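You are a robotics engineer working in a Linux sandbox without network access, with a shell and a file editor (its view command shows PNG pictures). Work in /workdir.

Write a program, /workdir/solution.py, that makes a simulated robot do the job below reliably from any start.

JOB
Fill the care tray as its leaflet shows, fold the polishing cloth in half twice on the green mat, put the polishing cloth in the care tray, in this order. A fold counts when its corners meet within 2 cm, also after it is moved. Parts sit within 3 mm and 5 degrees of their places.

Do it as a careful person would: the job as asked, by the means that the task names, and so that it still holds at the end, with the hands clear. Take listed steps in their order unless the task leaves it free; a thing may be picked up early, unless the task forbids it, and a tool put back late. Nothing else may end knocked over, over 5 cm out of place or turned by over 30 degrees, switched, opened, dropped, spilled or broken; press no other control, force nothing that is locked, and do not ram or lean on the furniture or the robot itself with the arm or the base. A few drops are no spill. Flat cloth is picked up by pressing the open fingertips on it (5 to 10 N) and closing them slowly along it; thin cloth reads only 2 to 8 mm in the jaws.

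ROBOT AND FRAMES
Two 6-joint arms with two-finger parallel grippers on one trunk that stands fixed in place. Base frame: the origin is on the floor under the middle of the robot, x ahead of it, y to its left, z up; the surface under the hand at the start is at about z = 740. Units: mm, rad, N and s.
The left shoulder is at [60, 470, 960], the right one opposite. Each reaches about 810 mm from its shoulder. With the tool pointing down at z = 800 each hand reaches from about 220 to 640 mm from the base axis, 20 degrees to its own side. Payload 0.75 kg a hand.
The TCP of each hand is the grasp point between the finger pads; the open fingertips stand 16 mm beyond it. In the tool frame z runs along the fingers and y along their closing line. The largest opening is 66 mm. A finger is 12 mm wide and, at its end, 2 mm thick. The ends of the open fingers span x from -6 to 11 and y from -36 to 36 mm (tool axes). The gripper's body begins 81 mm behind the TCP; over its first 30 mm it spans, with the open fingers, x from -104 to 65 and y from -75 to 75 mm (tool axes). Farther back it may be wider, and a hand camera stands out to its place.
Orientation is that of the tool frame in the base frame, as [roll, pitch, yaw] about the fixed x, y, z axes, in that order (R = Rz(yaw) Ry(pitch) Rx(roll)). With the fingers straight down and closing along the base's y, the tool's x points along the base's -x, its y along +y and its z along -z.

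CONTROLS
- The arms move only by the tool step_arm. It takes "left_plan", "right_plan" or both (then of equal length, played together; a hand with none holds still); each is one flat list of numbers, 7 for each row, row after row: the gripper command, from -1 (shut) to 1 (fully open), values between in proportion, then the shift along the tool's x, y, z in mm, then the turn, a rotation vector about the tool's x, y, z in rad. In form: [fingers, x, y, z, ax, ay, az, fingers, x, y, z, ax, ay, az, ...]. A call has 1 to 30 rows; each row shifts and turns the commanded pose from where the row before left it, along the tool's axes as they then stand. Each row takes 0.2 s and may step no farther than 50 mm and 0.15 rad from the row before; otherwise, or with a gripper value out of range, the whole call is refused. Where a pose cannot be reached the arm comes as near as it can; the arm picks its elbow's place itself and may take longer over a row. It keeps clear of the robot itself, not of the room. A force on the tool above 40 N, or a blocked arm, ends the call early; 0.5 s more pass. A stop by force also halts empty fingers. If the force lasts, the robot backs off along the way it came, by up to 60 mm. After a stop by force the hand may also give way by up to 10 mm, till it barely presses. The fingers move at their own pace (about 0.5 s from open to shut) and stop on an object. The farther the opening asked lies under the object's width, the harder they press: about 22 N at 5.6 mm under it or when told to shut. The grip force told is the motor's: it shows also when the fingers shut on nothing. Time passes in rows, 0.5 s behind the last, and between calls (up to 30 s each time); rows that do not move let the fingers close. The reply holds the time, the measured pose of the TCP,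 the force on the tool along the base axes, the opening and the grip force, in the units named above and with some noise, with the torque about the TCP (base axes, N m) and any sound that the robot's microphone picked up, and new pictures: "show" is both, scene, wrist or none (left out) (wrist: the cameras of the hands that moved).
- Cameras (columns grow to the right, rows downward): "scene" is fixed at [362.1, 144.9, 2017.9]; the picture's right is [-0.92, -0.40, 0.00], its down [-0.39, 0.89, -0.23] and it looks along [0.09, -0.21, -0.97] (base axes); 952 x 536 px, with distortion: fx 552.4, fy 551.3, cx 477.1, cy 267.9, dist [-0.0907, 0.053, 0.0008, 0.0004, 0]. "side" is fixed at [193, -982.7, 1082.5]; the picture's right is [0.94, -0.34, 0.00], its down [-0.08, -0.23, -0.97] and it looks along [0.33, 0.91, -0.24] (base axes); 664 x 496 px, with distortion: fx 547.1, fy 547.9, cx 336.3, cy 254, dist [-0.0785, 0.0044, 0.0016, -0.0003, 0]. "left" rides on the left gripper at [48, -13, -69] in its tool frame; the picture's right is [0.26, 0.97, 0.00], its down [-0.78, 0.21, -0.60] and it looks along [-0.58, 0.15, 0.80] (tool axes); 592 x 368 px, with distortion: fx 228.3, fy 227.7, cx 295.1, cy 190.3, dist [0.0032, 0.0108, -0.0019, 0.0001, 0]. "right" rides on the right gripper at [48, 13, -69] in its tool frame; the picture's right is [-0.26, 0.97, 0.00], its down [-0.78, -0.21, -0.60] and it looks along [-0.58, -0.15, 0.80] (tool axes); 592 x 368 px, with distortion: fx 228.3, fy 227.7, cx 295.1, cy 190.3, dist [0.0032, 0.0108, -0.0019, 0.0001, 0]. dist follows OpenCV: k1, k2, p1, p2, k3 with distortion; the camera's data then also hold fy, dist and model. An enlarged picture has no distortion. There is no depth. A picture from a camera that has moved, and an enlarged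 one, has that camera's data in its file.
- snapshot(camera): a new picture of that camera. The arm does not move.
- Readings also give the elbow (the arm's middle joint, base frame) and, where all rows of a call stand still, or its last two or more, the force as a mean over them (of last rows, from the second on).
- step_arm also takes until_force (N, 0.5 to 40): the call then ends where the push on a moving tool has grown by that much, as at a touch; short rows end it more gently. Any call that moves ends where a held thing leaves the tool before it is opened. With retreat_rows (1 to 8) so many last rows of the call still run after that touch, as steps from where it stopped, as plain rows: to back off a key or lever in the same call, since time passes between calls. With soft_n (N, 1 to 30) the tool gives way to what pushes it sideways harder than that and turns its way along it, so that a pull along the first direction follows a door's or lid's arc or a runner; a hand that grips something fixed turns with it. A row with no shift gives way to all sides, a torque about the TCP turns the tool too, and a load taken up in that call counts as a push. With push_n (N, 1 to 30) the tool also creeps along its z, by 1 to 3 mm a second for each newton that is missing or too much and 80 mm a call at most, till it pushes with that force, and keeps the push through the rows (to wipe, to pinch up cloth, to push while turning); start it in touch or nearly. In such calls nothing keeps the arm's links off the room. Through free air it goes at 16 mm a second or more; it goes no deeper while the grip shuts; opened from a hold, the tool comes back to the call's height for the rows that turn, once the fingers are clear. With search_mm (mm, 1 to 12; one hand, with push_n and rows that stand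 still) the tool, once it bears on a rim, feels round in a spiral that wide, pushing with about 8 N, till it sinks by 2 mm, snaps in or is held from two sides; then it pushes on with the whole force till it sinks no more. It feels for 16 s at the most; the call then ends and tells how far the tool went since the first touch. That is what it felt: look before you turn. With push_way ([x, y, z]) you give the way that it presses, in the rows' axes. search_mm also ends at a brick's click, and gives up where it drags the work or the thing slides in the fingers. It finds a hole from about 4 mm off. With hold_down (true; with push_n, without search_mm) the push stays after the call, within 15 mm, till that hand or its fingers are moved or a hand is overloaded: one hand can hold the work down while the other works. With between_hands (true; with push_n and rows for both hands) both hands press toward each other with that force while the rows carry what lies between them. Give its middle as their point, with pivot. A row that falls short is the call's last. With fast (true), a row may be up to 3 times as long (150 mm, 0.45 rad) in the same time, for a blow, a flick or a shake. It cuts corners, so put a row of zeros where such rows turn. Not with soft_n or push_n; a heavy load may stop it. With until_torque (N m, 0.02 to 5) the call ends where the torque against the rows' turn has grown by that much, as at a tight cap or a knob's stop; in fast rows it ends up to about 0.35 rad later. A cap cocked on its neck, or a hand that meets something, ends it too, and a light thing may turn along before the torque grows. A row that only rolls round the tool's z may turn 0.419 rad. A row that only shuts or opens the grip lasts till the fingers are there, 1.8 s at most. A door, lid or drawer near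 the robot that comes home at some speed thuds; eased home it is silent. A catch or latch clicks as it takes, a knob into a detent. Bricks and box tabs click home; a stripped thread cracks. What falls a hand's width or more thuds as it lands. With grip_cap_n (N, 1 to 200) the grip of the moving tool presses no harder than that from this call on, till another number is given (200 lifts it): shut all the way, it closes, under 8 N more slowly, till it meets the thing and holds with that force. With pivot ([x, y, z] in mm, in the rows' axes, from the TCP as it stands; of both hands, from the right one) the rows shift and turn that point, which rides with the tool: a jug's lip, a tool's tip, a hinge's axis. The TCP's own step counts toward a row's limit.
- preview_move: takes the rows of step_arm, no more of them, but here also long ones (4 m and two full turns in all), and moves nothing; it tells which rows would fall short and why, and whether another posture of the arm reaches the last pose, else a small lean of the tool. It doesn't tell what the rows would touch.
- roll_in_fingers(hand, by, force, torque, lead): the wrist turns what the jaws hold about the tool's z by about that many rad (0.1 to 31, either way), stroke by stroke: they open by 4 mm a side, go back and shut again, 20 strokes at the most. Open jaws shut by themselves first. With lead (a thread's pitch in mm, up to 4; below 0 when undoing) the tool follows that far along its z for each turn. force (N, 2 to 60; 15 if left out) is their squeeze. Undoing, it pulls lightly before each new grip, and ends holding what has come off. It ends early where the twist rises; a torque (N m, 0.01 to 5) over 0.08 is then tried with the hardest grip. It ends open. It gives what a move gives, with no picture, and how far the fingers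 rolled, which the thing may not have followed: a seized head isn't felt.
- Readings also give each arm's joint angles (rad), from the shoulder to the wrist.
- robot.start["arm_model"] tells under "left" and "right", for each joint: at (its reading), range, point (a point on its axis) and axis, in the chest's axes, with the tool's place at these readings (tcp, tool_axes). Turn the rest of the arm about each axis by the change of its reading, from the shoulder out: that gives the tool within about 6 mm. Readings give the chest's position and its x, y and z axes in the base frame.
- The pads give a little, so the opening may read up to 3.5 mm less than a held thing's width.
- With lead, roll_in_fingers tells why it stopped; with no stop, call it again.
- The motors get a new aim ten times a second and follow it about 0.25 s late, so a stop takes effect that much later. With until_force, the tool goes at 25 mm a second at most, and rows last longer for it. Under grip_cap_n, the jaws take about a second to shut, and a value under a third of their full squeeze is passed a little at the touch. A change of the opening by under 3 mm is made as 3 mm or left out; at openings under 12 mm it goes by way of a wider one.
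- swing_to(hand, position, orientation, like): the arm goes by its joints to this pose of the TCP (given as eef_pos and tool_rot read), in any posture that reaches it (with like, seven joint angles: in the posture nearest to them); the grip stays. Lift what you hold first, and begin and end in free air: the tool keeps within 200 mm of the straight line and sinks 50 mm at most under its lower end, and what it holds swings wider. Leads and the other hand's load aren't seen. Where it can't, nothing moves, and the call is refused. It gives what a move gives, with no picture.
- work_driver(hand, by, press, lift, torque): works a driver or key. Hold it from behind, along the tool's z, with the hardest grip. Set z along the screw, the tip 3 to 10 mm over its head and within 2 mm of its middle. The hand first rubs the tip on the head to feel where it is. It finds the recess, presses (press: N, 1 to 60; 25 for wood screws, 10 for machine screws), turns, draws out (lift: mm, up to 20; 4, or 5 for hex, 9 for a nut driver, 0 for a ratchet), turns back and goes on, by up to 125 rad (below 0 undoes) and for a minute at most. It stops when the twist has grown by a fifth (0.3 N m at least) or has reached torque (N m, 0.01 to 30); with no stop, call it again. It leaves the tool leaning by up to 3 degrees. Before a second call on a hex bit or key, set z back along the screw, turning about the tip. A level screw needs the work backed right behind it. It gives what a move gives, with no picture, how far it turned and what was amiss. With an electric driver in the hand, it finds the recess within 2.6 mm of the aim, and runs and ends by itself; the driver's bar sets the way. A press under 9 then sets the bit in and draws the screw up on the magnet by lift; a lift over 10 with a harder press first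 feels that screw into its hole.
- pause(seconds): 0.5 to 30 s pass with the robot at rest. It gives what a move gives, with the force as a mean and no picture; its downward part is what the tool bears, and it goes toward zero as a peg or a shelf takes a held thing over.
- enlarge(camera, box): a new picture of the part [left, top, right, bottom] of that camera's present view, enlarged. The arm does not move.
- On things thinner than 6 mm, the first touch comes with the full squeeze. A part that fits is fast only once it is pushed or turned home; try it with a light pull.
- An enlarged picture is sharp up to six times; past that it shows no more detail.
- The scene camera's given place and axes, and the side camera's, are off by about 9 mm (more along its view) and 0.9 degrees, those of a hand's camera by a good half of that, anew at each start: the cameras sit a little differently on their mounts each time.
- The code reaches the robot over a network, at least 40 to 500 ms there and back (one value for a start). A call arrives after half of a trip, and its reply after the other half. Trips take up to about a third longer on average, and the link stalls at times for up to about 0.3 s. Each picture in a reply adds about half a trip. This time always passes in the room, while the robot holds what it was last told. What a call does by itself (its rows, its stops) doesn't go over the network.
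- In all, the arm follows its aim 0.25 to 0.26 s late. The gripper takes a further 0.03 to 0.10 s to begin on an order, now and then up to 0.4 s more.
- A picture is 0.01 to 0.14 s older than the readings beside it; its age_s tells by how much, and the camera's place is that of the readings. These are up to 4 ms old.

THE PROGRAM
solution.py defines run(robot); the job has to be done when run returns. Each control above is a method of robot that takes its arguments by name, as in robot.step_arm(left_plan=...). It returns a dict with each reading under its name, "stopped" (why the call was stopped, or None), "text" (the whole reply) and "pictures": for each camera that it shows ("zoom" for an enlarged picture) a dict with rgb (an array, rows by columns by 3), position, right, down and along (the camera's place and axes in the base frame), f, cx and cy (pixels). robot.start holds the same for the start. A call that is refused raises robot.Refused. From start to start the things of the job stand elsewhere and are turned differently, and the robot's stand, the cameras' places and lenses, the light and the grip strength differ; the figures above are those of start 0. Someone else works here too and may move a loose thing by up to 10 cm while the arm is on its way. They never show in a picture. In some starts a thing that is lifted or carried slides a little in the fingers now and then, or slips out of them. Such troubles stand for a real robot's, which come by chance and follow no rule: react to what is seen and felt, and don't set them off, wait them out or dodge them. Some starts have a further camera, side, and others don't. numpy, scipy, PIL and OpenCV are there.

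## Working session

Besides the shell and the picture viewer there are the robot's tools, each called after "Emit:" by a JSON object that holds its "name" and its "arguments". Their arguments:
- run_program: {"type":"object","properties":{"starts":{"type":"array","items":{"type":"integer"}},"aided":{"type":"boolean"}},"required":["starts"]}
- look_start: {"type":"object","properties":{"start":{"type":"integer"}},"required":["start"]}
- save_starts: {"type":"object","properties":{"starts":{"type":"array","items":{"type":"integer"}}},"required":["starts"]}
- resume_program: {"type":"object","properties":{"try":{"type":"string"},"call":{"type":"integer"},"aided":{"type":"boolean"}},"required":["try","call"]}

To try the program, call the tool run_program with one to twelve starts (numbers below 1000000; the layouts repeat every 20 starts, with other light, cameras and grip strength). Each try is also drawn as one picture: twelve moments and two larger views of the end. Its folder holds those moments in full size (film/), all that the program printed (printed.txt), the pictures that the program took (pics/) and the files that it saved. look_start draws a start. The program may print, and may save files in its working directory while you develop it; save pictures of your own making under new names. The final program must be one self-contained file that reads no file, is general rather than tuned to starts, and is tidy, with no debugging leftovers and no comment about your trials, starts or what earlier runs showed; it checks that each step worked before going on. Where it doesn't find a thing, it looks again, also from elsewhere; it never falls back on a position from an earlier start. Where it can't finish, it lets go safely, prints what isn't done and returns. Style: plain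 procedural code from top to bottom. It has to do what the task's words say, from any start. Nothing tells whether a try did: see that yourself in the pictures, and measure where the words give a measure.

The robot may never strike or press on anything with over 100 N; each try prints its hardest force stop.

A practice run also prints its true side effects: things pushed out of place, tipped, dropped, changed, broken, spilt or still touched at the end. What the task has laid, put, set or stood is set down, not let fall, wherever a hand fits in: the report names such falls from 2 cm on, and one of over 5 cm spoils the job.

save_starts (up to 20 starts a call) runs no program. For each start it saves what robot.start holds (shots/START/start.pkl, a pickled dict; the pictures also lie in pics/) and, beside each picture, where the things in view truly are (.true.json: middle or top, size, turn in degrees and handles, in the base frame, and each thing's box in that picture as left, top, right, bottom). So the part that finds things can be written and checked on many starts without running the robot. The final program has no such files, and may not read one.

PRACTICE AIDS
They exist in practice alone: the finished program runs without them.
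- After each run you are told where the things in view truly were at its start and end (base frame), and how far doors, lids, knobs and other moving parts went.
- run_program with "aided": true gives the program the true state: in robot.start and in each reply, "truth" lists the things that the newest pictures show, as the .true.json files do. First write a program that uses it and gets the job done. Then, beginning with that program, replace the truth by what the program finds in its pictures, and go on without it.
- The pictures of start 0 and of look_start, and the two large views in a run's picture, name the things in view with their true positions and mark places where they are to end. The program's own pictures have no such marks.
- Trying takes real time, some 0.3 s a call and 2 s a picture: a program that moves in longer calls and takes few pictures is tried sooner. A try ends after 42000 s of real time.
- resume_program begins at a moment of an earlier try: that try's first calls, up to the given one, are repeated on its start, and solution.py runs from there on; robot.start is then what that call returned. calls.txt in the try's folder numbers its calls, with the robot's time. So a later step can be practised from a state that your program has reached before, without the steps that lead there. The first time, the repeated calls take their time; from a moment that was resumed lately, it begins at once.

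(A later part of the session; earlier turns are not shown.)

```bash
cd /workdir && ls | head -100 && cat s6_cloth.py
```

```text
__pycache__
a1.py
a2.py
a3.py
a4.py
a5.py
a6.py
a7.py
bak
bak104
bak105
bak106
bak108
bak116
bak121
bak126
build.sh
c1.py
c10.py
c11.py
c2.py
c3.py
c4.py
c5.py
c6.py
c7.py
c8.py
c9.py
cand_107.py
cand_126.py
cx.py
d1.py
d10.py
d100.py
d101.py
d102.py
d103.py
d103b.py
d104.py
d105.py
d106.py
d107.py
d108.py
d109.py
d11.py
d110.py
d12.py
d13.py
d14.py
d15.py
d16.py
d17.py
d18.py
d19.py
d2.py
d20.py
d21.py
d22.py
d23.py
d24.py
d25.py
d26.py
d27.py
d28.py
d29.py
d3.py
d30.py
d31.py
d32.py
d33.py
d34.py
d35.py
d36.py
d37.py
d38.py
d39.py
d4.py
d40.py
d41.py
d42.py
d43.py
d44.py
d45.py
d46.py
d47.py
d48.py
d49.py
d5.py
d50.py
d51.py
d52.py
d53.py
d54.py
d55.py
d56.py
d57.py
d58.py
d59.py
d6.py
# ---------------------------------------------------------------- seeing the cloth

def cloth_points(w, view, middle, half, step):
    """The points of a level grid that the cloth covers in this picture."""
    grid = ground_grid(middle, half, step, bench_z(w) + CLOTH_TOP)
    patch = ndimage.binary_opening(is_cloth(w, view, grid), np.ones((3, 3)))
    return grid[ndimage.binary_fill_holes(largest_patch(ndimage.binary_closing(patch, iterations=round(5 / step))))]


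def cloth_outline(w, middle, half):
    """The cloth within this part of the bench: its corners (near left, near right, far right, far left) and points."""
    view = look(w, "scene", ground_grid(middle, half, 20, middle[2]).reshape(-1, 3))
    points = cloth_points(w, view, middle, half, 0.7)
    if len(points) < 3000:
        raise Setback("the cloth was not found")
    yaw = wrap(np.radians(cv2.minAreaRect(points[:, :2].astype(np.float32))[2]), np.pi / 2)
    corners = np.array([points[(points @ heading(yaw + np.radians(angle))).argmax()] for angle in (135, -135, -45, 45)])
    note('   cloth', carry(np.linalg.inv(mat_pose(w)), corners)[:, :2].round().astype(int).tolist(), 'area', round(len(points) * 0.49 / 100))
    return corners, points


def see_cloth(w):
    """Find the whole cloth, with both hands out of the way."""
    for hand in HANDS:
        park(w, hand)
    points = cloth_points(w, look(w, "scene"), mat_pose(w)[:3, 3], (350, 600), 3)
    if len(points) < 300:
        raise Setback("the cloth was not found")
    return cloth_outline(w, (points.min(0) + points.max(0)) / 2, np.ptp(points, axis=0)[:2] / 2 + 25)


def cloth_shape(w, corners, points):
    """How far the work on the cloth has come, going by its outline."""
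    share = len(points) * 0.7 ** 2 / CLOTH_SIZE ** 2
    width = np.linalg.norm(corners[[0, 2]] - corners[[1, 3]], axis=1).mean() / CLOTH_SIZE
    depth = np.linalg.norm(corners[[0, 2]] - corners[[3, 1]], axis=1).mean() / CLOTH_SIZE
    in_tray = carry(np.linalg.inv(tray_pose(w)), points)
    if ((np.abs(in_tray[:, :2]) < np.add(TRAY_HALF, 3)).all(1) & (in_tray[:, 0] > INSERT_END - 10)).mean() > 0.97:
        return "in the tray" if 0.18 < share < 0.275 else "rumpled"
    if share > 0.8:
        return "flat"
    if 0.4 < share < 0.6 and width > 0.88 and depth < 0.62:
        return "folded once"
    if 0.18 < share < 0.34 and max(width, depth) < 0.65:
        return "folded twice"
    return "rumpled"


def check_unmoved(w, points):
    """Make sure that no cloth shows outside the place where it was seen."""
    grid = ground_grid((points.min(0) + points.max(0)) / 2, np.ptp(points, axis=0)[:2] / 2 + 50, 2, points[0, 2])
    view = look(w, "scene", grid[::10, ::10].reshape(-1, 3))
    yellow = grid[ndimage.binary_opening(is_cloth(w, view, grid), np.ones((3, 3)))]
    outside = (cKDTree(points[::7]).query(yellow)[0] > 7).sum() * 2 ** 2
    note('   outside', outside)
    if outside > 600:
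        raise Setback("the cloth has been moved")


def on_outline(points, spot, inward):
    """This spot, moved along `inward` onto the mat at the cloth's outermost edge."""
    near = points[np.abs((points - spot) @ np.cross(UP, inward)) < 10]
    return spot + inward * ((near - spot) @ inward).min() + UP * (MAT_TOP - CLOTH_TOP)


def leftward_of(w, corners):
    """The way across the twice folded cloth from its open side: as it was folded, unless it has been turned since."""
    seen = unit(corners[[0, 3]].mean(0) - corners[[1, 2]].mean(0))
    return w.leftward if seen @ w.leftward > 0.995 else seen


def open_corner(w, corners, points, inward):
    """A frame on the mat at the cloth's far right corner, with x pointing away along its right edge and y inward."""
    far, near = np.cross(inward, UP), points[np.linalg.norm(points - corners[2], axis=1) < 45]
    place = far * (near @ far).max() + inward * (near @ inward).min() + UP * (bench_z(w) + MAT_TOP)
    return frame(place, np.c_[far, inward, UP])


def read_layers(w, view, corner):
    """Seen from outside, each layer's hem is a step from dark to bright, and the top layer's is the innermost.

    Returns the top layer's corner, and how far inward the next hem lies, both from the outermost corner."""
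    local = ground_grid((-18, 20), (32, 36), 0.25, 5)
    xs, ys, grid = local[:, 0, 0], local[0, :, 1], carry(corner, local)
    cloth = largest_patch(ndimage.binary_opening(is_cloth(w, view, grid), iterations=4))
    shade = np.nan_to_num(colours_at(view, grid)[..., :2].mean(-1))
    sharp, soft = (ndimage.gaussian_filter(shade, (4, width), order=(0, 1)) for width in (1.6, 8))
    labels, _ = ndimage.label((sharp - soft > 0.01) & ndimage.binary_dilation(cloth, iterations=5))
    lengths = np.array([0] + [np.ptp(xs[rows]) for rows, _ in ndimage.find_objects(labels)])
    hems = lengths[labels] > 12
    innermost = np.where(hems, ys, -99).max(1)
    end = np.argmax(np.r_[(np.diff(innermost) < -2) & (xs[1:] > -30), True]) - 4
    if innermost[end] == -99 or cloth[-1].any() or cloth[:, 0].any():
        raise Setback("the cloth's corner is not where it was")
    outermost = np.array([xs[cloth.any(1)].max(), ys[cloth[xs > -25].any(0)].min()])
    second = ys[hems[end - 20] & (ys < innermost[end - 20] - 3.5)].max(initial=outermost[1])
    return (xs[end], innermost[end] - 2.7) - outermost, max(0, second - 1.5 - outermost[1])


# ---------------------------------------------------------------- gripping the cloth

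def can_follow(w, hand, poses, gap):
    """Whether the arm can pass through these poses with the hand's body clear of everything."""
    points = hand_points(gap)
    body = points[points[:, 2] < -20]
    steps = [(start, difference(end, start)) for start, end in zip(poses, poses[1:])]
    way = [nudged(start, step * share) for start, step in steps
           for share in np.linspace(0, 1, 2 + int(np.linalg.norm(step[:3]) / 15))]
    return (within_reach(w, hand, poses[0]) and all(reach_to_spare(w, hand, pose, True) > 12 for pose in way)
            and all(room_around(w, carry(pose, body)) > 7 for pose in way[::2]))


def pressing(w, hand, force):
    """The options for pressing down, and a little toward the shoulder, or the soft arm would skid outward."""
    pose = true_pose(w, hand)
    way = unit(-UP - 0.45 * heading(bearing(pose[:3, 3] - w.arms[hand].shoulder))) @ pose[:3, :3]
    return dict(push_n=force, push_way=[float(value) for value in way])


def hover(w, hand, pose, opening):
    w.arms[hand].gap, above = opening, shifted(pose, UP * 18)
    if np.linalg.norm(difference(above, true_pose(w, hand))[:3]) > 8:
        travel(w, hand, above)


def land(w, hand, pose, drift=0.0):
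    """Bring the hovering fingertips down on this pose till they touch, and again if they are off it.

    `drift` is how far forward the soft arm tends to land."""
    aim = shifted(pose, -drift * mat_pose(w)[:3, 0])
    for attempt in range(4):
        if attempt:
            glide(w, {hand: [shifted(true_pose(w, hand), UP * 35), shifted(aim, UP * 18)]}, 8)
        glide(w, {hand: [shifted(aim, UP * 7)]}, 4)
        glide(w, {hand: [shifted(aim, -UP * 5)]}, 3, until_force=4)
        miss = (true_pose(w, hand) - pose)[:3, 3] * [1, 1, 0]
        note('   land', hand, (miss @ pose[:3, :2]).round(1))
        if (np.abs(miss @ pose[:3, :2]) < (3.5, 2.2)).all():
            return
        aim = shifted(aim, -0.4 * miss)


def shut_on_cloth(w, hand, thinnest, thickest, force):
    """Ease the push, so that the fingers can slide, and shut them fully. Returns whether they hold the cloth."""
    arm = w.arms[hand]
    note('   closed', w.reading[hand + "_finger_gap"], round(w.reading[hand + '_finger_force']))
    waiting = w.reading[hand + "_finger_gap"] * (w.reading[hand + "_finger_force"] < 5)
    set_gap(w, {hand: [waiting] * 3 + [0, 0]}, **pressing(w, hand, force))
    if w.reading[hand + "_finger_force"] < 15 or w.reading[hand + "_finger_gap"] > thickest:
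        note('   weak', w.reading[hand + "_finger_gap"], w.reading[hand + "_finger_force"])
        set_gap(w, {hand: [w.reading[hand + "_finger_gap"] + 4.5, 0, 0]})
    note('   shut', w.reading[hand + "_finger_gap"], round(w.reading[hand + '_finger_force']))
    if not thinnest < w.reading[hand + "_finger_gap"] < thickest:
        set_gap(w, {hand: [30, 30]})
        return False
    arm.load, arm.trail = w.reading[hand + "_finger_gap"], [true_pose(w, hand)]
    return True


def pinch(w, hand, pose):
    """Press the open fingertips on flat cloth and close them slowly along it."""
    for opening in PINCH_OPENINGS:
        hover(w, hand, pose, opening)
        land(w, hand, pose, 1.2)
        gaps = [*closing(opening, 10.5), 0, 0]
        play(w, {hand: [true_pose(w, hand)] * len(gaps)}, {hand: gaps}, **pressing(w, hand, 9.0))
        if shut_on_cloth(w, hand, 1.2, 3.8, 1.0):
            return
    raise Setback(f"the {hand} hand did not get the cloth")


def fingertips(w, hand, inward):
    """The outer and the inner fingertip."""
    tips = carry(true_pose(w, hand), [(0, side * w.reading[hand + "_finger_gap"] / 2, 0) for side in (1, -1)])
    return tips[np.argsort(tips @ inward)]


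def rocked(pin, inward, axes, gap, climb):
    """The pose with the inner fingertip at `pin`, and by `climb` higher than the outer one."""
    tilt = turn(np.cross(inward, UP) * np.arcsin(climb / gap))
    return frame(pin - tilt @ inward * gap / 2, tilt @ axes)


def closing(first, last):
    """Openings from the first to the last, in steps that the gripper does not leave out."""
    return np.linspace(first, last, 1 + int((first - last) / 3.3))


def rock(w, hand, inward, floor, steps, force, ahead=0.0):
    """While pressing, close toward the inner fingertip, set `ahead` by so much, with the outer one at height `floor`.

    A step gives the opening and how much higher the inner tip is. Returns the height at which the outer tip ends."""
    outer, inner = fingertips(w, hand, inward)
    level = turn(np.cross(UP, inward) * np.arcsin(unit(inner - outer)[2])) @ true_pose(w, hand)[:3, :3]
    pin = np.r_[inner[:2], floor] + inward * ahead
    track = [rocked(pin + UP * climb, inward, level, gap, climb) for gap, climb in steps]
    play(w, {hand: track}, {hand: [gap for gap, _ in steps]}, **pressing(w, hand, force))
    return fingertips(w, hand, inward)[0, 2]


def sweep(w, hand, inward, floor, thick, depth, lack):
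    """Set the pin down by `lack` farther in, and close toward it. Toward the end it comes off the cloth.

    Each step makes up for the tilt that friction has left out. If the pin slides, it is set lower."""
    gaps = closing(depth + 2 * lack, 14.6)
    climbs = thick + np.interp(gaps, (14.6, 18, 25), (2.5, 0.7, -0.2))
    rock(w, hand, inward, floor, [(gaps[0], TIP_CLEAR)] + [(gaps[0], climbs[0])] * 3, 9.0, lack)
    for step in range(1, len(gaps)):
        pin = fingertips(w, hand, inward)[1]
        rock(w, hand, inward, floor, [(gaps[k], climbs[k]) for k in (step - 1, step, step)], 9.0)
        note('   step', round(gaps[step]), ((fingertips(w, hand, inward) - pin) @ inward).round(1), np.diff(fingertips(w, hand, inward)[:, 2]).round(1), round(climbs[step], 1), (fingertips(w, hand, inward)[0, 2] - floor).round(1), w.reading[hand + '_force'])
        if (pin - fingertips(w, hand, inward)[1]) @ inward > 1:
            climbs -= 0.3


def scoop_pose(edge, inward, axes, layers, opening):
    """The pose in which a scoop at this point of the lowest layer's edge begins, with the inner fingertip down."""
    pin = edge + inward * (SCOOP_DEPTHS[layers] + 3.5) + UP * LAYER * layers
    return rocked(pin, inward, axes, opening, LAYER * layers - 2.5)


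def scoop(w, hand, points, edge, inward, axes, layers, opening):
    """Take all layers at their edge, and lift it a little.

    The inner fingertip feels how thick they are. The outer one slides along the mat up to them.
    Then the inner one pins them, so that they rise into a ridge, and comes off before the fingers shut on that."""
    hover(w, hand, scoop_pose(edge, inward, axes, layers, opening), opening)
    check_unmoved(w, points)
    land(w, hand, scoop_pose(edge, inward, axes, layers, opening))
    w.scooped = True
    _where = lambda tag: note('  ', tag, ((fingertips(w, hand, inward) - edge) @ inward).round(1), (fingertips(w, hand, inward)[:, 2] - bench_z(w) - MAT_TOP).round(1), w.reading[hand + '_force'][2]) or _close(w, hand)
    set_gap(w, {hand: [opening] * 5}, **pressing(w, hand, 3.5))
    _where('felt')
    top, thick, depth = fingertips(w, hand, inward)[1, 2], LAYER * layers, SCOOP_DEPTHS[layers]
    floor = rock(w, hand, inward, top - thick, [(gap, TIP_CLEAR) for gap in [*closing(opening, depth), depth]], 3.5)
    thick = (thick + np.clip(top - floor, 0.5 * thick, 1.6 * thick)) / 2
    _where(f'jog {top - floor:.1f}')
    lack = np.clip(depth - (fingertips(w, hand, inward)[1] - edge) @ inward, -5, 4)
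    sweep(w, hand, inward, floor, thick, depth, lack if layers == 4 and abs(lack) > 1.5 else 0)
    _where('swept')
    thinnest, push = {2: (1.2, 2.5), 4: (3.25, 1.0)}[layers]
    if not shut_on_cloth(w, hand, thinnest, 8.6, push):
        raise Setback(f"the {hand} hand did not get the cloth")
    _close(w, hand)
    glide(w, {hand: [shifted(true_pose(w, hand), UP * 15 + inward * 4)]}, 8)
    note('   lifted', w.reading[hand + '_finger_gap'], round(w.reading[hand + '_finger_force']))
    if w.reading[hand + "_finger_gap"] < thinnest:
        raise Setback(f"a layer of the cloth slid out of the {hand} hand")


def release(w, paths, opening):
    """Open the fingers only a little, so that the layers stay, and take them away through these poses."""
    set_gap(w, {hand: np.linspace(opening / 2.7, opening, 4) for hand in paths})
    glide(w, paths, 12)


def put_cloth_back(w):
    """Each hand that still holds the cloth goes back the way that it came, and lets go."""
    holders = [hand for hand in HANDS if w.arms[hand].load and not w.arms[hand].holds]
    if holders:
        trails = {hand: w.arms[hand].trail for hand in holders}
        count = min(len(trail) for trail in trails.values())
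        ways = {hand: trail[::-1][:count - 1] + [shifted(trail[0], UP * 5)] for hand, trail in trails.items()}
        try:
            glide(w, ways, 12)
        finally:
            release(w, {hand: [true_pose(w, hand) @ frame(UP * -40)] for hand in holders}, 26)


# ---------------------------------------------------------------- folding

def laying_way(w, hand, grip, steps, offset):
    """The price of the least leaning poses that take one side of the cloth through these steps, and the poses."""
    side, half = SIDE[hand], CLOTH_SIZE / 2 - PINCH_INSET + 4.5
    for price, far, near in sorted((abs(far - 20) + abs(near - 20) + abs(far - near), far, near)
                                   for far in range(16, 45, 4) for near in range(4, 29, 4)):
        poses = [grip @ frame(0, turn([0, -np.radians(far), 0]))]
        for x, z, tilt, slack in steps:
            lean = np.radians(np.interp(x, (-60, 10), (near, far)))
            axes = turn([0, -np.radians(tilt), 0]) @ hand_axes(-side * np.pi / 2, lean)
            poses.append(mat_pose(w) @ frame(offset + (x, side * (half - slack), z), axes))
        poses.insert(-1, poses[-2] @ frame(UP * -35))
        if can_follow(w, hand, poses, 30):
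            return price, poses
    return np.inf, None


def plan_laying(w, spots, steps):
    """Each hand's poses from its spot of the cloth's side edge on, placed so that later steps are within reach too."""
    across, leftward = unit(spots[0] - spots[1]), mat_pose(w)[:3, 1]
    grips = {hand: frame(spot - SIDE[hand] * PINCH_INSET * across, hand_axes(bearing(-SIDE[hand] * across)))
             for hand, spot in zip(HANDS, spots)}
    best = (np.inf, None)
    for shift in (10, 20, 0, -10, -20):
        offset = np.array([max(-10, NEAREST_CREASE - w.state[0] - FIRST_FOLD[-2][0]), shift, 0])
        middle = carry(mat_pose(w), offset + (FIRST_FOLD[-2][0] + 56, 0, MAT_TOP))
        later = second_way(w, middle + leftward * CLOTH_SIZE / 2, -leftward, CLOTH_SIZE)[0]
        later += 2 * np.degrees(stowing_way(w, middle - leftward * CLOTH_SIZE / 2, leftward, 0, SCOOP_OPENING)[0])
        if later < best[0]:
            ways = {hand: laying_way(w, hand, grips[hand], steps, offset) for hand in HANDS}
            price = later + sum(price for price, _ in ways.values()) + abs(shift - 14) / 2
            note('   plan', offset, round(later, 1), [price for price, _ in ways.values()])
            best = min(best, (price, {hand: poses for hand, (_, poses) in ways.items()}), key=lambda plan: plan[0])
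    if best[1] is None:
        raise Setback("the cloth is out of reach")
    return best[1]


def lift_and_lay(w, points, spots, steps):
    """Pinch one layer at a spot of its left and of its right edge, and lay it down by these steps."""
    ways = plan_laying(w, spots, steps)
    for hand in HANDS:
        hover(w, hand, ways[hand][0], PINCH_OPENINGS[0])
    check_unmoved(w, points)
    for hand in HANDS:
        pinch(w, hand, ways[hand][0])
    glide(w, {hand: [shifted(true_pose(w, hand), UP * 90), ways[hand][1]] for hand in HANDS}, 15)
    note('   hang', np.linalg.norm((true_pose(w, 'left') - true_pose(w, 'right'))[:3, 3]).round(1), [w.reading[h + k] for h in HANDS for k in ('_finger_gap', '_finger_force')])
    _hang(w)
    glide(w, {hand: ways[hand][1:6] for hand in HANDS}, 12)
    glide(w, {hand: ways[hand][6:7] for hand in HANDS})
    release(w, {hand: [true_pose(w, hand) @ frame(UP * -35), ways[hand][-1]] for hand in HANDS}, 22)


def fold_first(w, corners, points):
    """Pinch both ends of the middle line, lift till the halves hang together, and lay them down toward the robot."""
    lift_and_lay(w, points, (corners[[0, 1]] + corners[[3, 2]]) / 2, FIRST_FOLD)
    w.scooped = False


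def unfold(w, corners, points):
    """Pinch the upper layer near its far corners, lift till the cloth hangs free, and lay it out flat."""
    print("Opening the cloth, to fold it again.")
    w.unfoldings += 1
    lift_and_lay(w, points, corners[[3, 2]] + 36 * unit(corners[[0, 1]] - corners[[3, 2]]), UNFOLDING)


def folding_poses(goal, inward, lean, tilt):
    """Poses that carry the gripped edge over to the point `goal` of the other one. The last two unroll the hem.

    The hem lands farther from a tilted hand; from a leaning one less far, and more to the front."""
    steps = [(239, 40, 0.15), (199, 78, 0.35), (149, 105, 0.55), (96, 72, 0.8), (46, 18, 1), (25, 38, 1), (10, 53, 1)]
    yaw = bearing(inward) + np.pi / 2
    goal = goal + (inward * (lean - tilt) - heading(yaw) * lean) / 4
    return [frame(goal - back * inward + UP * z, hand_axes(yaw, *np.radians([lean, -tilt * share])))
            for back, z, share in steps]


def second_way(w, edge, inward, length):
    """The best way to fold this edge of the strip over: price, hand, lean, tilt, and how far to pull it back first."""
    choices = [("left", tilt, pull) for tilt in range(0, 37, 6) for pull in (0, 30, 60, 90)]
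    choices += [("right", tilt, 0) for tilt in (-12, 0, 12)]
    ways = [(1.5 * lean + abs(tilt + 12) + pull / 10, hand, lean, tilt, pull)
            for lean in range(0, 31, 6) for hand, tilt, pull in choices]
    for price, hand, lean, tilt, pull in sorted(ways):
        axes, goal = hand_axes(bearing(inward) + np.pi / 2, np.radians(lean)), edge + (length - pull) * inward
        first = scoop_pose(edge, inward, axes, 2, SCOOP_OPENING)
        last = rocked(edge + inward * 40, inward, axes, 14.6, 4.5)
        swept = carry(frame(edge - inward * pull + UP * 10, first[:3, :3]), [(x, 0, 0) for x in range(-80, 81, 20)])
        if pull and not (within_reach(w, "right", frame(goal, hand_axes(0.0))) and room_around(w, swept) > 10):
            continue
        if can_follow(w, hand, [first, last] + folding_poses(goal, inward, lean, tilt), 50):
            return price, hand, lean, tilt, pull
    return np.inf, None, 0, 0, 0


def fold_second(w, corners, points):
    """Scoop up the middle of the left edge, both layers, and carry it over to the right one."""
    inward = unit(corners[2] - corners[3])
    edge = on_outline(points, corners[[0, 3]].mean(0), inward)
    goal = on_outline(points, corners[[1, 2]].mean(0), -inward)
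    _, hand, lean, tilt, pull = second_way(w, edge, inward, (goal - edge) @ inward)
    if hand is None:
        raise Stuck("the folded cloth is out of reach")
    note('fold 2:', hand, 'lean', lean, 'tilt', tilt, 'pull', pull, 'length', round((goal - edge) @ inward))
    last_chance = w.scooped
    scoop(w, hand, points, edge, inward, hand_axes(bearing(inward) + np.pi / 2, np.radians(lean)), 2, SCOOP_OPENING)
    thin = w.reading[hand + "_finger_gap"] < 3.6
    if thin and not last_chance:
        raise Setback(f"the {hand} hand may hold only the upper layer")
    aside = (true_pose(w, hand)[:3, 3] - edge) @ np.cross(UP, inward)
    if pull:
        raised = shifted(true_pose(w, hand), UP * 22)
        glide(w, {hand: [raised, shifted(raised, -inward * pull)]}, 10)
        corners, points = cloth_outline(w, goal - inward * (pull + 40), (100, 90))
        inward = unit((corners[[1, 2]].mean(0) + aside * np.cross(UP, inward) - true_pose(w, hand)[:3, 3]) * [1, 1, 0])
        before = goal  # DEV
        goal = on_outline(points, corners[[1, 2]].mean(0), -inward)
        note('   pulled', (goal - before).round(), 'yaw', np.degrees(bearing(inward)).round(1), 'taut', ((goal - true_pose(w, hand)[:3, 3]) @ inward).round(1)); _judge(w, 'FOLD1')
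    w.lower_edge, w.lower_corner, w.leftward, w.overhang, w.squared = goal, corners[2], -inward, None, False
    poses = folding_poses(goal + aside * np.cross(UP, inward) - 10 * thin * inward, inward, lean, tilt)
    glide(w, {hand: poses[:-2]}, 12)
    note('   laid', (true_pose(w, hand) - poses[-3])[:3, 3].round(), w.reading[hand + '_finger_gap'])
    set_gap(w, {hand: np.linspace(12, 32, 4)})
    glide(w, {hand: poses[-2:]}, 12)


def leaning_to_reach(w, base, spot, yaw):
    """The least leaning pose in which the right hand reaches this spot of the frame `base`."""
    for lean in np.radians(np.arange(0, 43, 6)):
        pose = base @ frame(spot, hand_axes(yaw, lean))
        if can_follow(w, "right", [pose, shifted(pose, UP * 30)], w.arms["right"].gap):
            return pose
    raise Setback("the cloth's corner is out of reach")


def drag(w, spot, shift, corner):
    """Slide the upper layers over the lower ones, under the shut fingertips of the right hand."""
    hand = "right"
    w.arms[hand].gap = 0.0
    pose = leaning_to_reach(w, corner, spot, 0)
    travel(w, hand, shifted(pose, UP * 22))
    glide(w, {hand: [shifted(pose, UP * 14)]}, 4)
    glide(w, {hand: [pose]}, 3, until_force=3)
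    first = true_pose(w, hand)  # DEV
    goal, stroke = true_pose(w, hand)[:3, 3] + shift, shift + 4 * unit(shift) + 2 * corner[:3, 0]
    for _ in range(3):
        glide(w, {hand: [shifted(true_pose(w, hand), stroke)]}, 3, **pressing(w, hand, 2.0))
        note('   drawn', (shift @ corner[:3, :2]).round(), ((true_pose(w, hand) - first)[:3, 3] @ corner[:3, :3]).round(1), 'z', round(first[2, 3] - corner[2, 3], 1))
        stroke = (goal - true_pose(w, hand)[:3, 3]) * [1, 1, 0]
        if stroke @ unit(shift) < 2.5:
            break
    glide(w, {hand: [shifted(true_pose(w, hand), UP * 30)]}, 8)


def square_cloth(w, corners, points):
    """Look at the four corners from close by. If they lie apart, slide the upper two toward the lower two."""
    unmoved = np.linalg.norm(w.lower_edge + 75 * w.leftward - corners.mean(0)) < 25
    if w.overhang is None:
        outermost = on_outline(points, w.lower_edge, w.leftward) if unmoved else w.lower_edge
        w.overhang = np.clip((w.lower_edge - outermost) @ w.leftward, -3, 30)
    overhang = max(0, w.overhang, unmoved * ((w.lower_corner - corners[2]) @ w.leftward + 1))
    for enough in (13, 16, 18, 20, np.inf):
        corner = open_corner(w, corners, points, leftward_of(w, corners))
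        if enough > 13: _judge(w, f'FOLD2 sq{enough}')  # DEV
        w.arms["right"].gap = OPEN
        travel(w, "right", leaning_to_reach(w, corner, (-22, 15, 50), np.pi / 2))
        view = look(w, "right", carry(corner, [(x, y, z) for x in (-60, 14) for y in (-16, 56) for z in (0, 12)]))
        _keep_corner(w, view, corner, enough)
        top, second = read_layers(w, view, corner)
        short, beyond = top[1] - overhang, overhang - second
        apart = np.hypot(top[0], max(short, beyond + 4))
        shift = np.array([max(0, -8 - top[0]), min(1 + (beyond - short) / 2, np.inf if beyond > 12 else 0), 0])
        note('   layers', top, round(second, 1), 'overhang', round(overhang, 1), 'shift', shift[:2].round(), 'apart', round(apart, 1))
        if apart < enough or np.linalg.norm(shift) < 3.5:
            break
        drag(w, (top[0] - 28, top[1] + 25, 0), corner[:3, :3] @ shift, corner)
        overhang = max(0, overhang - max(0, shift[1])) + max(0, -0.7 * shift[1] - second)
        w.overhang -= max(0.15 * shift[1], shift[1])
        corners, points = see_cloth(w)
    w.squared = True
    if apart > 20:
        print("The cloth's corners could not be brought within 2 cm of each other.")


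def stowing_way(w, edge, inward, aside, opening):
    """The least lean with which the right hand can take the folded cloth to the bay, and its poses."""
    yaw = bearing(inward) - np.pi / 2
    lifts = [(45, 45, 12), (65, 100, 15), (60, 160, 15)]
    steps = [(63, 160, 15), (66, 112, 17), (36, 82, 20), (-1, 62, 22), (-33, 48, 22)]
    for lean in np.radians([0, 6, 12, 18, 24, 30, 38]):
        poses = [scoop_pose(edge, inward, hand_axes(yaw, lean), 4, opening)]
        poses += [frame(edge + along * inward + UP * z, hand_axes(yaw, lean, np.radians(tilt)))
                  for along, z, tilt in lifts]
        poses += [tray_pose(w) @ frame((BAY_MIDDLE + aside, y, TRAY_FLOOR + z), hand_axes(0, lean, np.radians(tilt)))
                  for y, z, tilt in steps]
        if can_follow(w, "right", poses[:4], opening) and can_follow(w, "right", poses[3:], 32):
            return lean, poses
    return np.inf, None


def stow_cloth(w, corners, points):
    """Scoop up all four layers at their open side, let them hang over the bay and lay them down in it."""
    hand, inward = "right", leftward_of(w, corners)
    edge = on_outline(points, corners[[1, 2]].mean(0) + np.cross(inward, UP), inward) + w.overhang * inward
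    opening, aside = min(OPEN, SCOOP_OPENING + max(0, w.overhang - 3)), (edge - corners.mean(0)) @ np.cross(inward, UP)
    see_tray(w)
    lean, poses = stowing_way(w, edge, inward, aside, opening)
    if poses is None:
        raise Stuck("the folded cloth is out of reach")
    note('carry: lean', np.degrees(lean).round(), 'overhang', round(w.overhang, 1))
    planned = tray_pose(w)
    scoop(w, hand, points, edge, inward, hand_axes(bearing(inward) - np.pi / 2, lean), 4, opening)
    glide(w, {hand: poses[1:4]}, 15)
    track_tray(w)
    note('   tray', difference(tray_pose(w), planned)[[0, 1, 5]] * [1, 1, 57])
    poses = [tray_pose(w) @ np.linalg.inv(planned) @ pose for pose in poses]
    glide(w, {hand: poses[4:5]}, 15)
    note('   over', w.reading[hand + '_finger_gap'])
    glide(w, {hand: poses[5:]}, 10)
    release(w, {hand: [true_pose(w, hand) @ frame(UP * -60)]}, 32)


def next_work(w, corners, shape):
    """What to do with a cloth of this shape. A first fold is made anew if it is uneven or was scooped in vain."""
    if shape == "flat":
        return fold_first
    if shape == "folded once":
        uneven = np.linalg.norm(corners[[0, 1]] - corners[[3, 2]], axis=1).min() < CLOTH_SIZE / 2 - 4.7
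        return unfold if (uneven or w.scooped) and w.unfoldings < UNFOLDINGS else fold_second
    if shape == "folded twice":
        return stow_cloth if w.squared else square_cloth
    raise Stuck(f"the cloth is {shape}")


def fold_and_stow(w):
    """Take the cloth on step by step, each time going by how it lies, till it is in the tray."""
    for _ in range(8 + 2 * UNFOLDINGS):
        corners, points = see_cloth(w)
        shape = cloth_shape(w, corners, points)
        _stage(w, shape)
        if shape == "in the tray":
            return
        try:
            next_work(w, corners, shape)(w, corners, points)
        finally:
            put_cloth_back(w)
    raise Stuck(f"the cloth is still {shape}")
```

```bash
cd /workdir && cat s0_head.py && cat s7_run.py && cat r1.py && cat build.sh && cat final.py
```

```text
"""Fill the care tray, fold the polishing cloth twice and lay it in the tray.

Lengths are in mm. A pose is a 4 x 4 matrix in the base frame. A hand's pose is that of its
tip frame: the tool's axes, with the origin midway between the two fingertips.
"""
import re
from types import SimpleNamespace

import cv2
import numpy as np
from scipy import ndimage
from scipy.spatial import cKDTree
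from scipy.spatial.transform import Rotation

HANDS = ("left", "right")
SIDE = {"left": 1, "right": -1}
UP = np.array([0.0, 0.0, 1.0])
ANY_TURN = np.radians(np.arange(0, 360, 15))

# The robot.
TIP = np.array([3.8, 0.0, 16.0])            # the tip frame's origin, from the TCP
OPEN = 66.0
TRUNK_FRONT = 190.0                         # a wrist has to stay ahead of this
HAND_BODY = [((-30, 30), (-75, 75), (-97, -108)),               # x, y and z ranges of the fingers' rail,
             ((38, 66), (-32, 32), (-76, -100)),                # the camera
             ((-110, -30), (-40, 40), (-112, -123))]            # and the motor
FINGER = [(0, -5, 5, 0, 2), (-43, -22, 15, 4.5, 23), (-52, -26, 21, 5, 27),     # sections: z, x range, y range
          (-64, -30, 24, 6, 27), (-97, -25, 15, 8, 27)]
MOVING_JOINTS = [0, 1, 3, 4, 5, 6]
FRICTION = np.radians([0.14, 0.05, 0.42, 0.18, 0.22, 0.18])     # how far a joint trails its aim,
LOAD_FRICTION = np.radians([0.0, 0.48, 0.0, 0.0, 0.0, 0.0])     # how much more for a lever of 300 mm,
DROOP = np.radians([0.0, 0.62, 0.53, 0.4, 0.4, 0.0])            # and its sag for that lever

# The bench. Heights count from the bench top, places in the tray from the tray's middle.
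BENCH_Z = 740.0
MAT_HALF, MAT_TOP, CLOTH_TOP = (175.0, 180.0), 2.0, 3.6
TRAY_HALF, TRAY_TOP, TRAY_FLOOR, TRAY_WALL = (165.0, 106.0), 30.0, 4.0, 6.0
INSERT_TOP, INSERT_END, HOLE_DEPTH = 22.0, -48.0, 16.0
BAY_MIDDLE = 56.0
CLEARANCE = 0.7

# The cloth.
CLOTH_SIZE = 288.0
PINCH_INSET = 22.0                          # how far inside its side edges the flat cloth is pinched
PINCH_OPENINGS = (38.5, 41.0, 46.0)
LAYER = 0.7                                 # the thickness of a layer of cloth under a fingertip
SCOOP_DEPTHS = {2: 35.5, 4: 38.0}           # how far inside their edge so many layers are pinned for a scoop
SCOOP_OPENING = 52.0
TIP_CLEAR = 6.0                             # a fingertip that high over the mat is off the cloth
NEAREST_CREASE = 322.0                      # the first crease lies at least that far ahead of the robot
FIRST_FOLD = [                              # the hands' way over the mat: x, height, tilt in degrees, slack
    (10, 155, 0, 0), (0, 125, 10, 0), (-60, 75, 26, 0), (-110, 30, 32, 0), (-145, 12, 32, 0), (-145, 12, 32, 4),
    (-150, 130, 0, -10)]
UNFOLDING = [
    (-110, 200, 0, 0), (-160, 275, 0, 0), (-160, 245, 0, 0), (-30, 130, 10, 0), (98, 12, 20, 0), (98, 12, 20, 4),
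    (70, 130, 10, -10)]
UNFOLDINGS = 3                              # how often the first fold may be made anew

# The parts, in the leaflet's order. Round ones are stacks of (colour, from height, to height,
# lower radius, upper radius); the sticks are boxes. "hole" is the place shown on the leaflet,
# "width" what goes into that hole, and "grips" the heights at which the fingertips may hold.
PARTS = {
    "polish tin": dict(hole=(-121, 66), width=50, height=36, grips=(31,), stack=[
        ("green", 0, 26, 25, 25), ("grey", 26, 35, 25.5, 25.5), ("white", 35, 35.1, 25.5, 25.5)]),
    "wax brush": dict(hole=(-136, 4), width=24, height=82, grips=(34, 50), stack=[
        ("wood", 0, 30, 10.8, 12), ("wood", 30, 44, 12, 11), ("grey", 44, 56, 11, 11),
        ("black", 56, 76, 10, 13.3), ("black", 76, 82, 13.3, 10.5)]),
    "oil bottle": dict(hole=(-73, 20), width=32, height=88.4, grips=(42, 54), stack=[
        ("amber", 0, 3, 14.5, 16), ("amber", 3, 60, 16, 16), ("amber", 60, 72, 16, 9.5),
        ("white", 72, 87.4, 9.7, 9.7), ("white", 87.4, 88.4, 9.7, 8.7)]),
    "beech pen": dict(hole=(-69, -35), width=16, height=96, grips=(48, 74), stack=[
        ("labelled", 0, 62, 8, 8), ("beech", 62, 94.5, 8.5, 8.5), ("beech", 94.5, 96, 8.5, 7.6)]),
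    "white pen": dict(hole=(-69, -80), width=16, height=96, grips=(48, 74), stack=[
        ("labelled", 0, 62, 8, 8), ("white", 62, 94.5, 8.5, 8.5), ("white", 94.5, 96, 8.5, 7.6)]),
    "beech stick": dict(hole=(-124, -36), box=(8, 12), width=24, height=60, grips=(40, 51), colour="beech"),
    "white stick": dict(hole=(-124, -80), box=(8, 12), width=24, height=60, grips=(40, 51), colour="white"),
}
STAND = dict(box=(20, 60), height=22, colour="wood")

# Colours as (brightness, red over green, blue over green) in logs, against the mat, and their spread.
COLOURS = {
    "white": ((0.38, 0.24, 0.07), (0.2, 0.05, 0.06)), "beech": ((0.16, 0.56, -0.19), (0.26, 0.085, 0.08)),
    "amber": ((-0.25, 0.64, -0.25), (0.2, 0.11, 0.18)), "wood": ((0.1, 0.4, -0.17), (0.26, 0.045, 0.06)),
    "black": ((-0.36, 0.32, 0.05), (0.25, 0.05, 0.06)), "green": ((-0.28, -0.11, -0.05), (0.18, 0.1, 0.07)),
}

# Where the unknowns lie in the vector that the pictures refine. The first four are the mat's x, y, z and yaw.
TRAY, SCENE = slice(4, 7), slice(7, 13)
ARM = {"left": slice(13, 37), "right": slice(37, 61)}
UNKNOWNS = 61
SLACK_SPREAD = np.r_[[0.5] * 3, np.radians([0.12] * 3)]


class Stuck(Exception):
    """The job cannot go on."""


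class Setback(Exception):
    """A step did not work: lift the hands, look again and repeat it."""


# ---------------------------------------------------------------- geometry

def turn(vector):
    return cv2.Rodrigues(np.asarray(vector, float))[0]


def turn_of(matrix):
    return Rotation.from_matrix(matrix).as_rotvec()


def frame(place, axes=None):
    pose = np.eye(4)
    pose[:3, 3] = place
    if axes is not None:
        pose[:3, :3] = axes
    return pose


def carry(pose, points):
    return np.asarray(points, float) @ pose[:3, :3].T + pose[:3, 3]


def shifted(pose, shift):
    return frame(pose[:3, 3] + shift, pose[:3, :3])


def nudged(pose, twist):
    return frame(pose[:3, 3] + twist[:3], turn(twist[3:]) @ pose[:3, :3])


def difference(pose, start):
    return np.r_[pose[:3, 3] - start[:3, 3], turn_of(pose[:3, :3] @ start[:3, :3].T)]


def heading(angle):
    return np.array([np.cos(angle), np.sin(angle), 0.0])


def bearing(vector):
    return np.arctan2(vector[1], vector[0])


def wrap(angle, period=2 * np.pi):
    return (angle + period / 2) % period - period / 2


def unit(vectors):
    return vectors / (np.linalg.norm(vectors, axis=-1, keepdims=True) + 1e-12)


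def squared_up(matrix):
    u, _, v = np.linalg.svd(matrix)
    return u @ v


def hand_axes(yaw, lean=0.0, side_lean=0.0):
    """Fingers down, the camera looking toward yaw; a lean swings the fingertips that way."""
    return turn(UP * yaw) @ turn([side_lean, 0, 0]) @ turn([0, -lean, 0]) @ np.diag([-1.0, 1.0, -1.0])


# ---------------------------------------------------------------- the job

def persist(w, step, *arguments, tries=10):
    """Repeat a step after each setback, that often at the most."""
    for attempt in range(tries):
        try:
            for hand in HANDS if attempt else ():
                rise(w, hand, 130)
            return step(w, *arguments)
        except Setback as setback:
            print(f"Trying again: {setback}.")
            note('SETBACK', setback, len(w.robot.log))
    raise Stuck(f"a step failed {tries} times")


def clear_hands(w):
    """Set down what a hand still holds, and take both hands away."""
    for hand in HANDS:
        name = w.arms[hand].holds
        if name:
            set_down(w, hand, standing_places(name, relay_spot(w, name)))
        park(w, hand)


def run(robot):
    w = begin(robot)
    steps = [("finding the mat and the tray", survey)]
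    steps += [(f"putting the {name} in the tray", bring_to_tray, name) for name in PARTS]
    steps += [("checking the filled tray", check_tray),
              ("folding the cloth and putting it in the tray", fold_and_stow)]
    for index, (_, *step) in enumerate(steps):
        try:
            persist(w, *step)
        except (Stuck, robot.Refused) as trouble:
            print(f"Stopped: {trouble}. Not done: {', '.join(step[0] for step in steps[index:])}.")
            try:
                persist(w, clear_hands, tries=3)
            except (Stuck, robot.Refused) as trouble:
                print(f"The hands could not be taken away: {trouble}.")
            return
    print("The parts and the folded cloth are in the tray.")

_begin, _persist = begin, persist
def begin(robot):
    w = _begin(robot); m = _truth(robot.start).get('green mat_top'); w.true_mat = m['top'] if m else None; w.step_no = 0
    return w
def persist(w, step, *arguments, **kw):
    _persist(w, step, *arguments, **kw); w.step_no += 1; _save(w, f'step{w.step_no}')
#!/bin/bash
cd /workdir; cat s[0-8]_*.py "$@" devhook.py > solution.py; python3 -m py_compile solution.py
# build the clean program
import glob,re,py_compile,sys
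src=''.join(open(f).read() for f in sorted(glob.glob('/workdir/s[0-8]_*.py')))
out=[l for l in src.split('\n') if not (re.match(r'\s*(note\(|_[a-z]\w*(\(| = ))',l) or l.endswith('# DEV'))]
src=re.sub(r'\n{4,}','\n\n\n','\n'.join(out)).rstrip()+'\n'
dst=sys.argv[1] if len(sys.argv)>1 else '/workdir/solution.py'
open(dst,'w').write(src); py_compile.compile(dst,doraise=True)
import ast,builtins
tree=ast.parse(src); top={n.name for n in tree.body if isinstance(n,(ast.FunctionDef,ast.ClassDef))}|{x.id for n in tree.body if isinstance(n,ast.Assign) for t in n.targets for x in ast.walk(t) if isinstance(x,ast.Name)}|{(a.asname or a.name) for n in tree.body if isinstance(n,(ast.Import,ast.ImportFrom)) for a in n.names}
used={x.id for x in ast.walk(tree) if isinstance(x,ast.Name) and isinstance(x.ctx,ast.Load)}
print('unused top:',sorted(top-used-{'run'}))
for f in tree.body:
    if isinstance(f,ast.FunctionDef):
        st={x.id for x in ast.walk(f) if isinstance(x,ast.Name) and isinstance(x.ctx,ast.Store)}|{a.arg for x in ast.walk(f) if isinstance(x,ast.arguments) for a in x.args+x.kwonlyargs+[y for y in (x.vararg,x.kwarg) if y]}|{x.name for x in ast.walk(f) if isinstance(x,(ast.FunctionDef,ast.ExceptHandler)) and x is not f and x.name}
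        ld={x.id for x in ast.walk(f) if isinstance(x,ast.Name) and isinstance(x.ctx,ast.Load)}
        if ld-st-top-set(dir(builtins)): print('UNDEFINED',f.name,ld-st-top-set(dir(builtins)))
        if st-ld-{'_'}: print('unused',f.name,st-ld-{'_'})
print(len(src.split('\n')),'lines; longest',max(map(len,src.split('\n'))))
```

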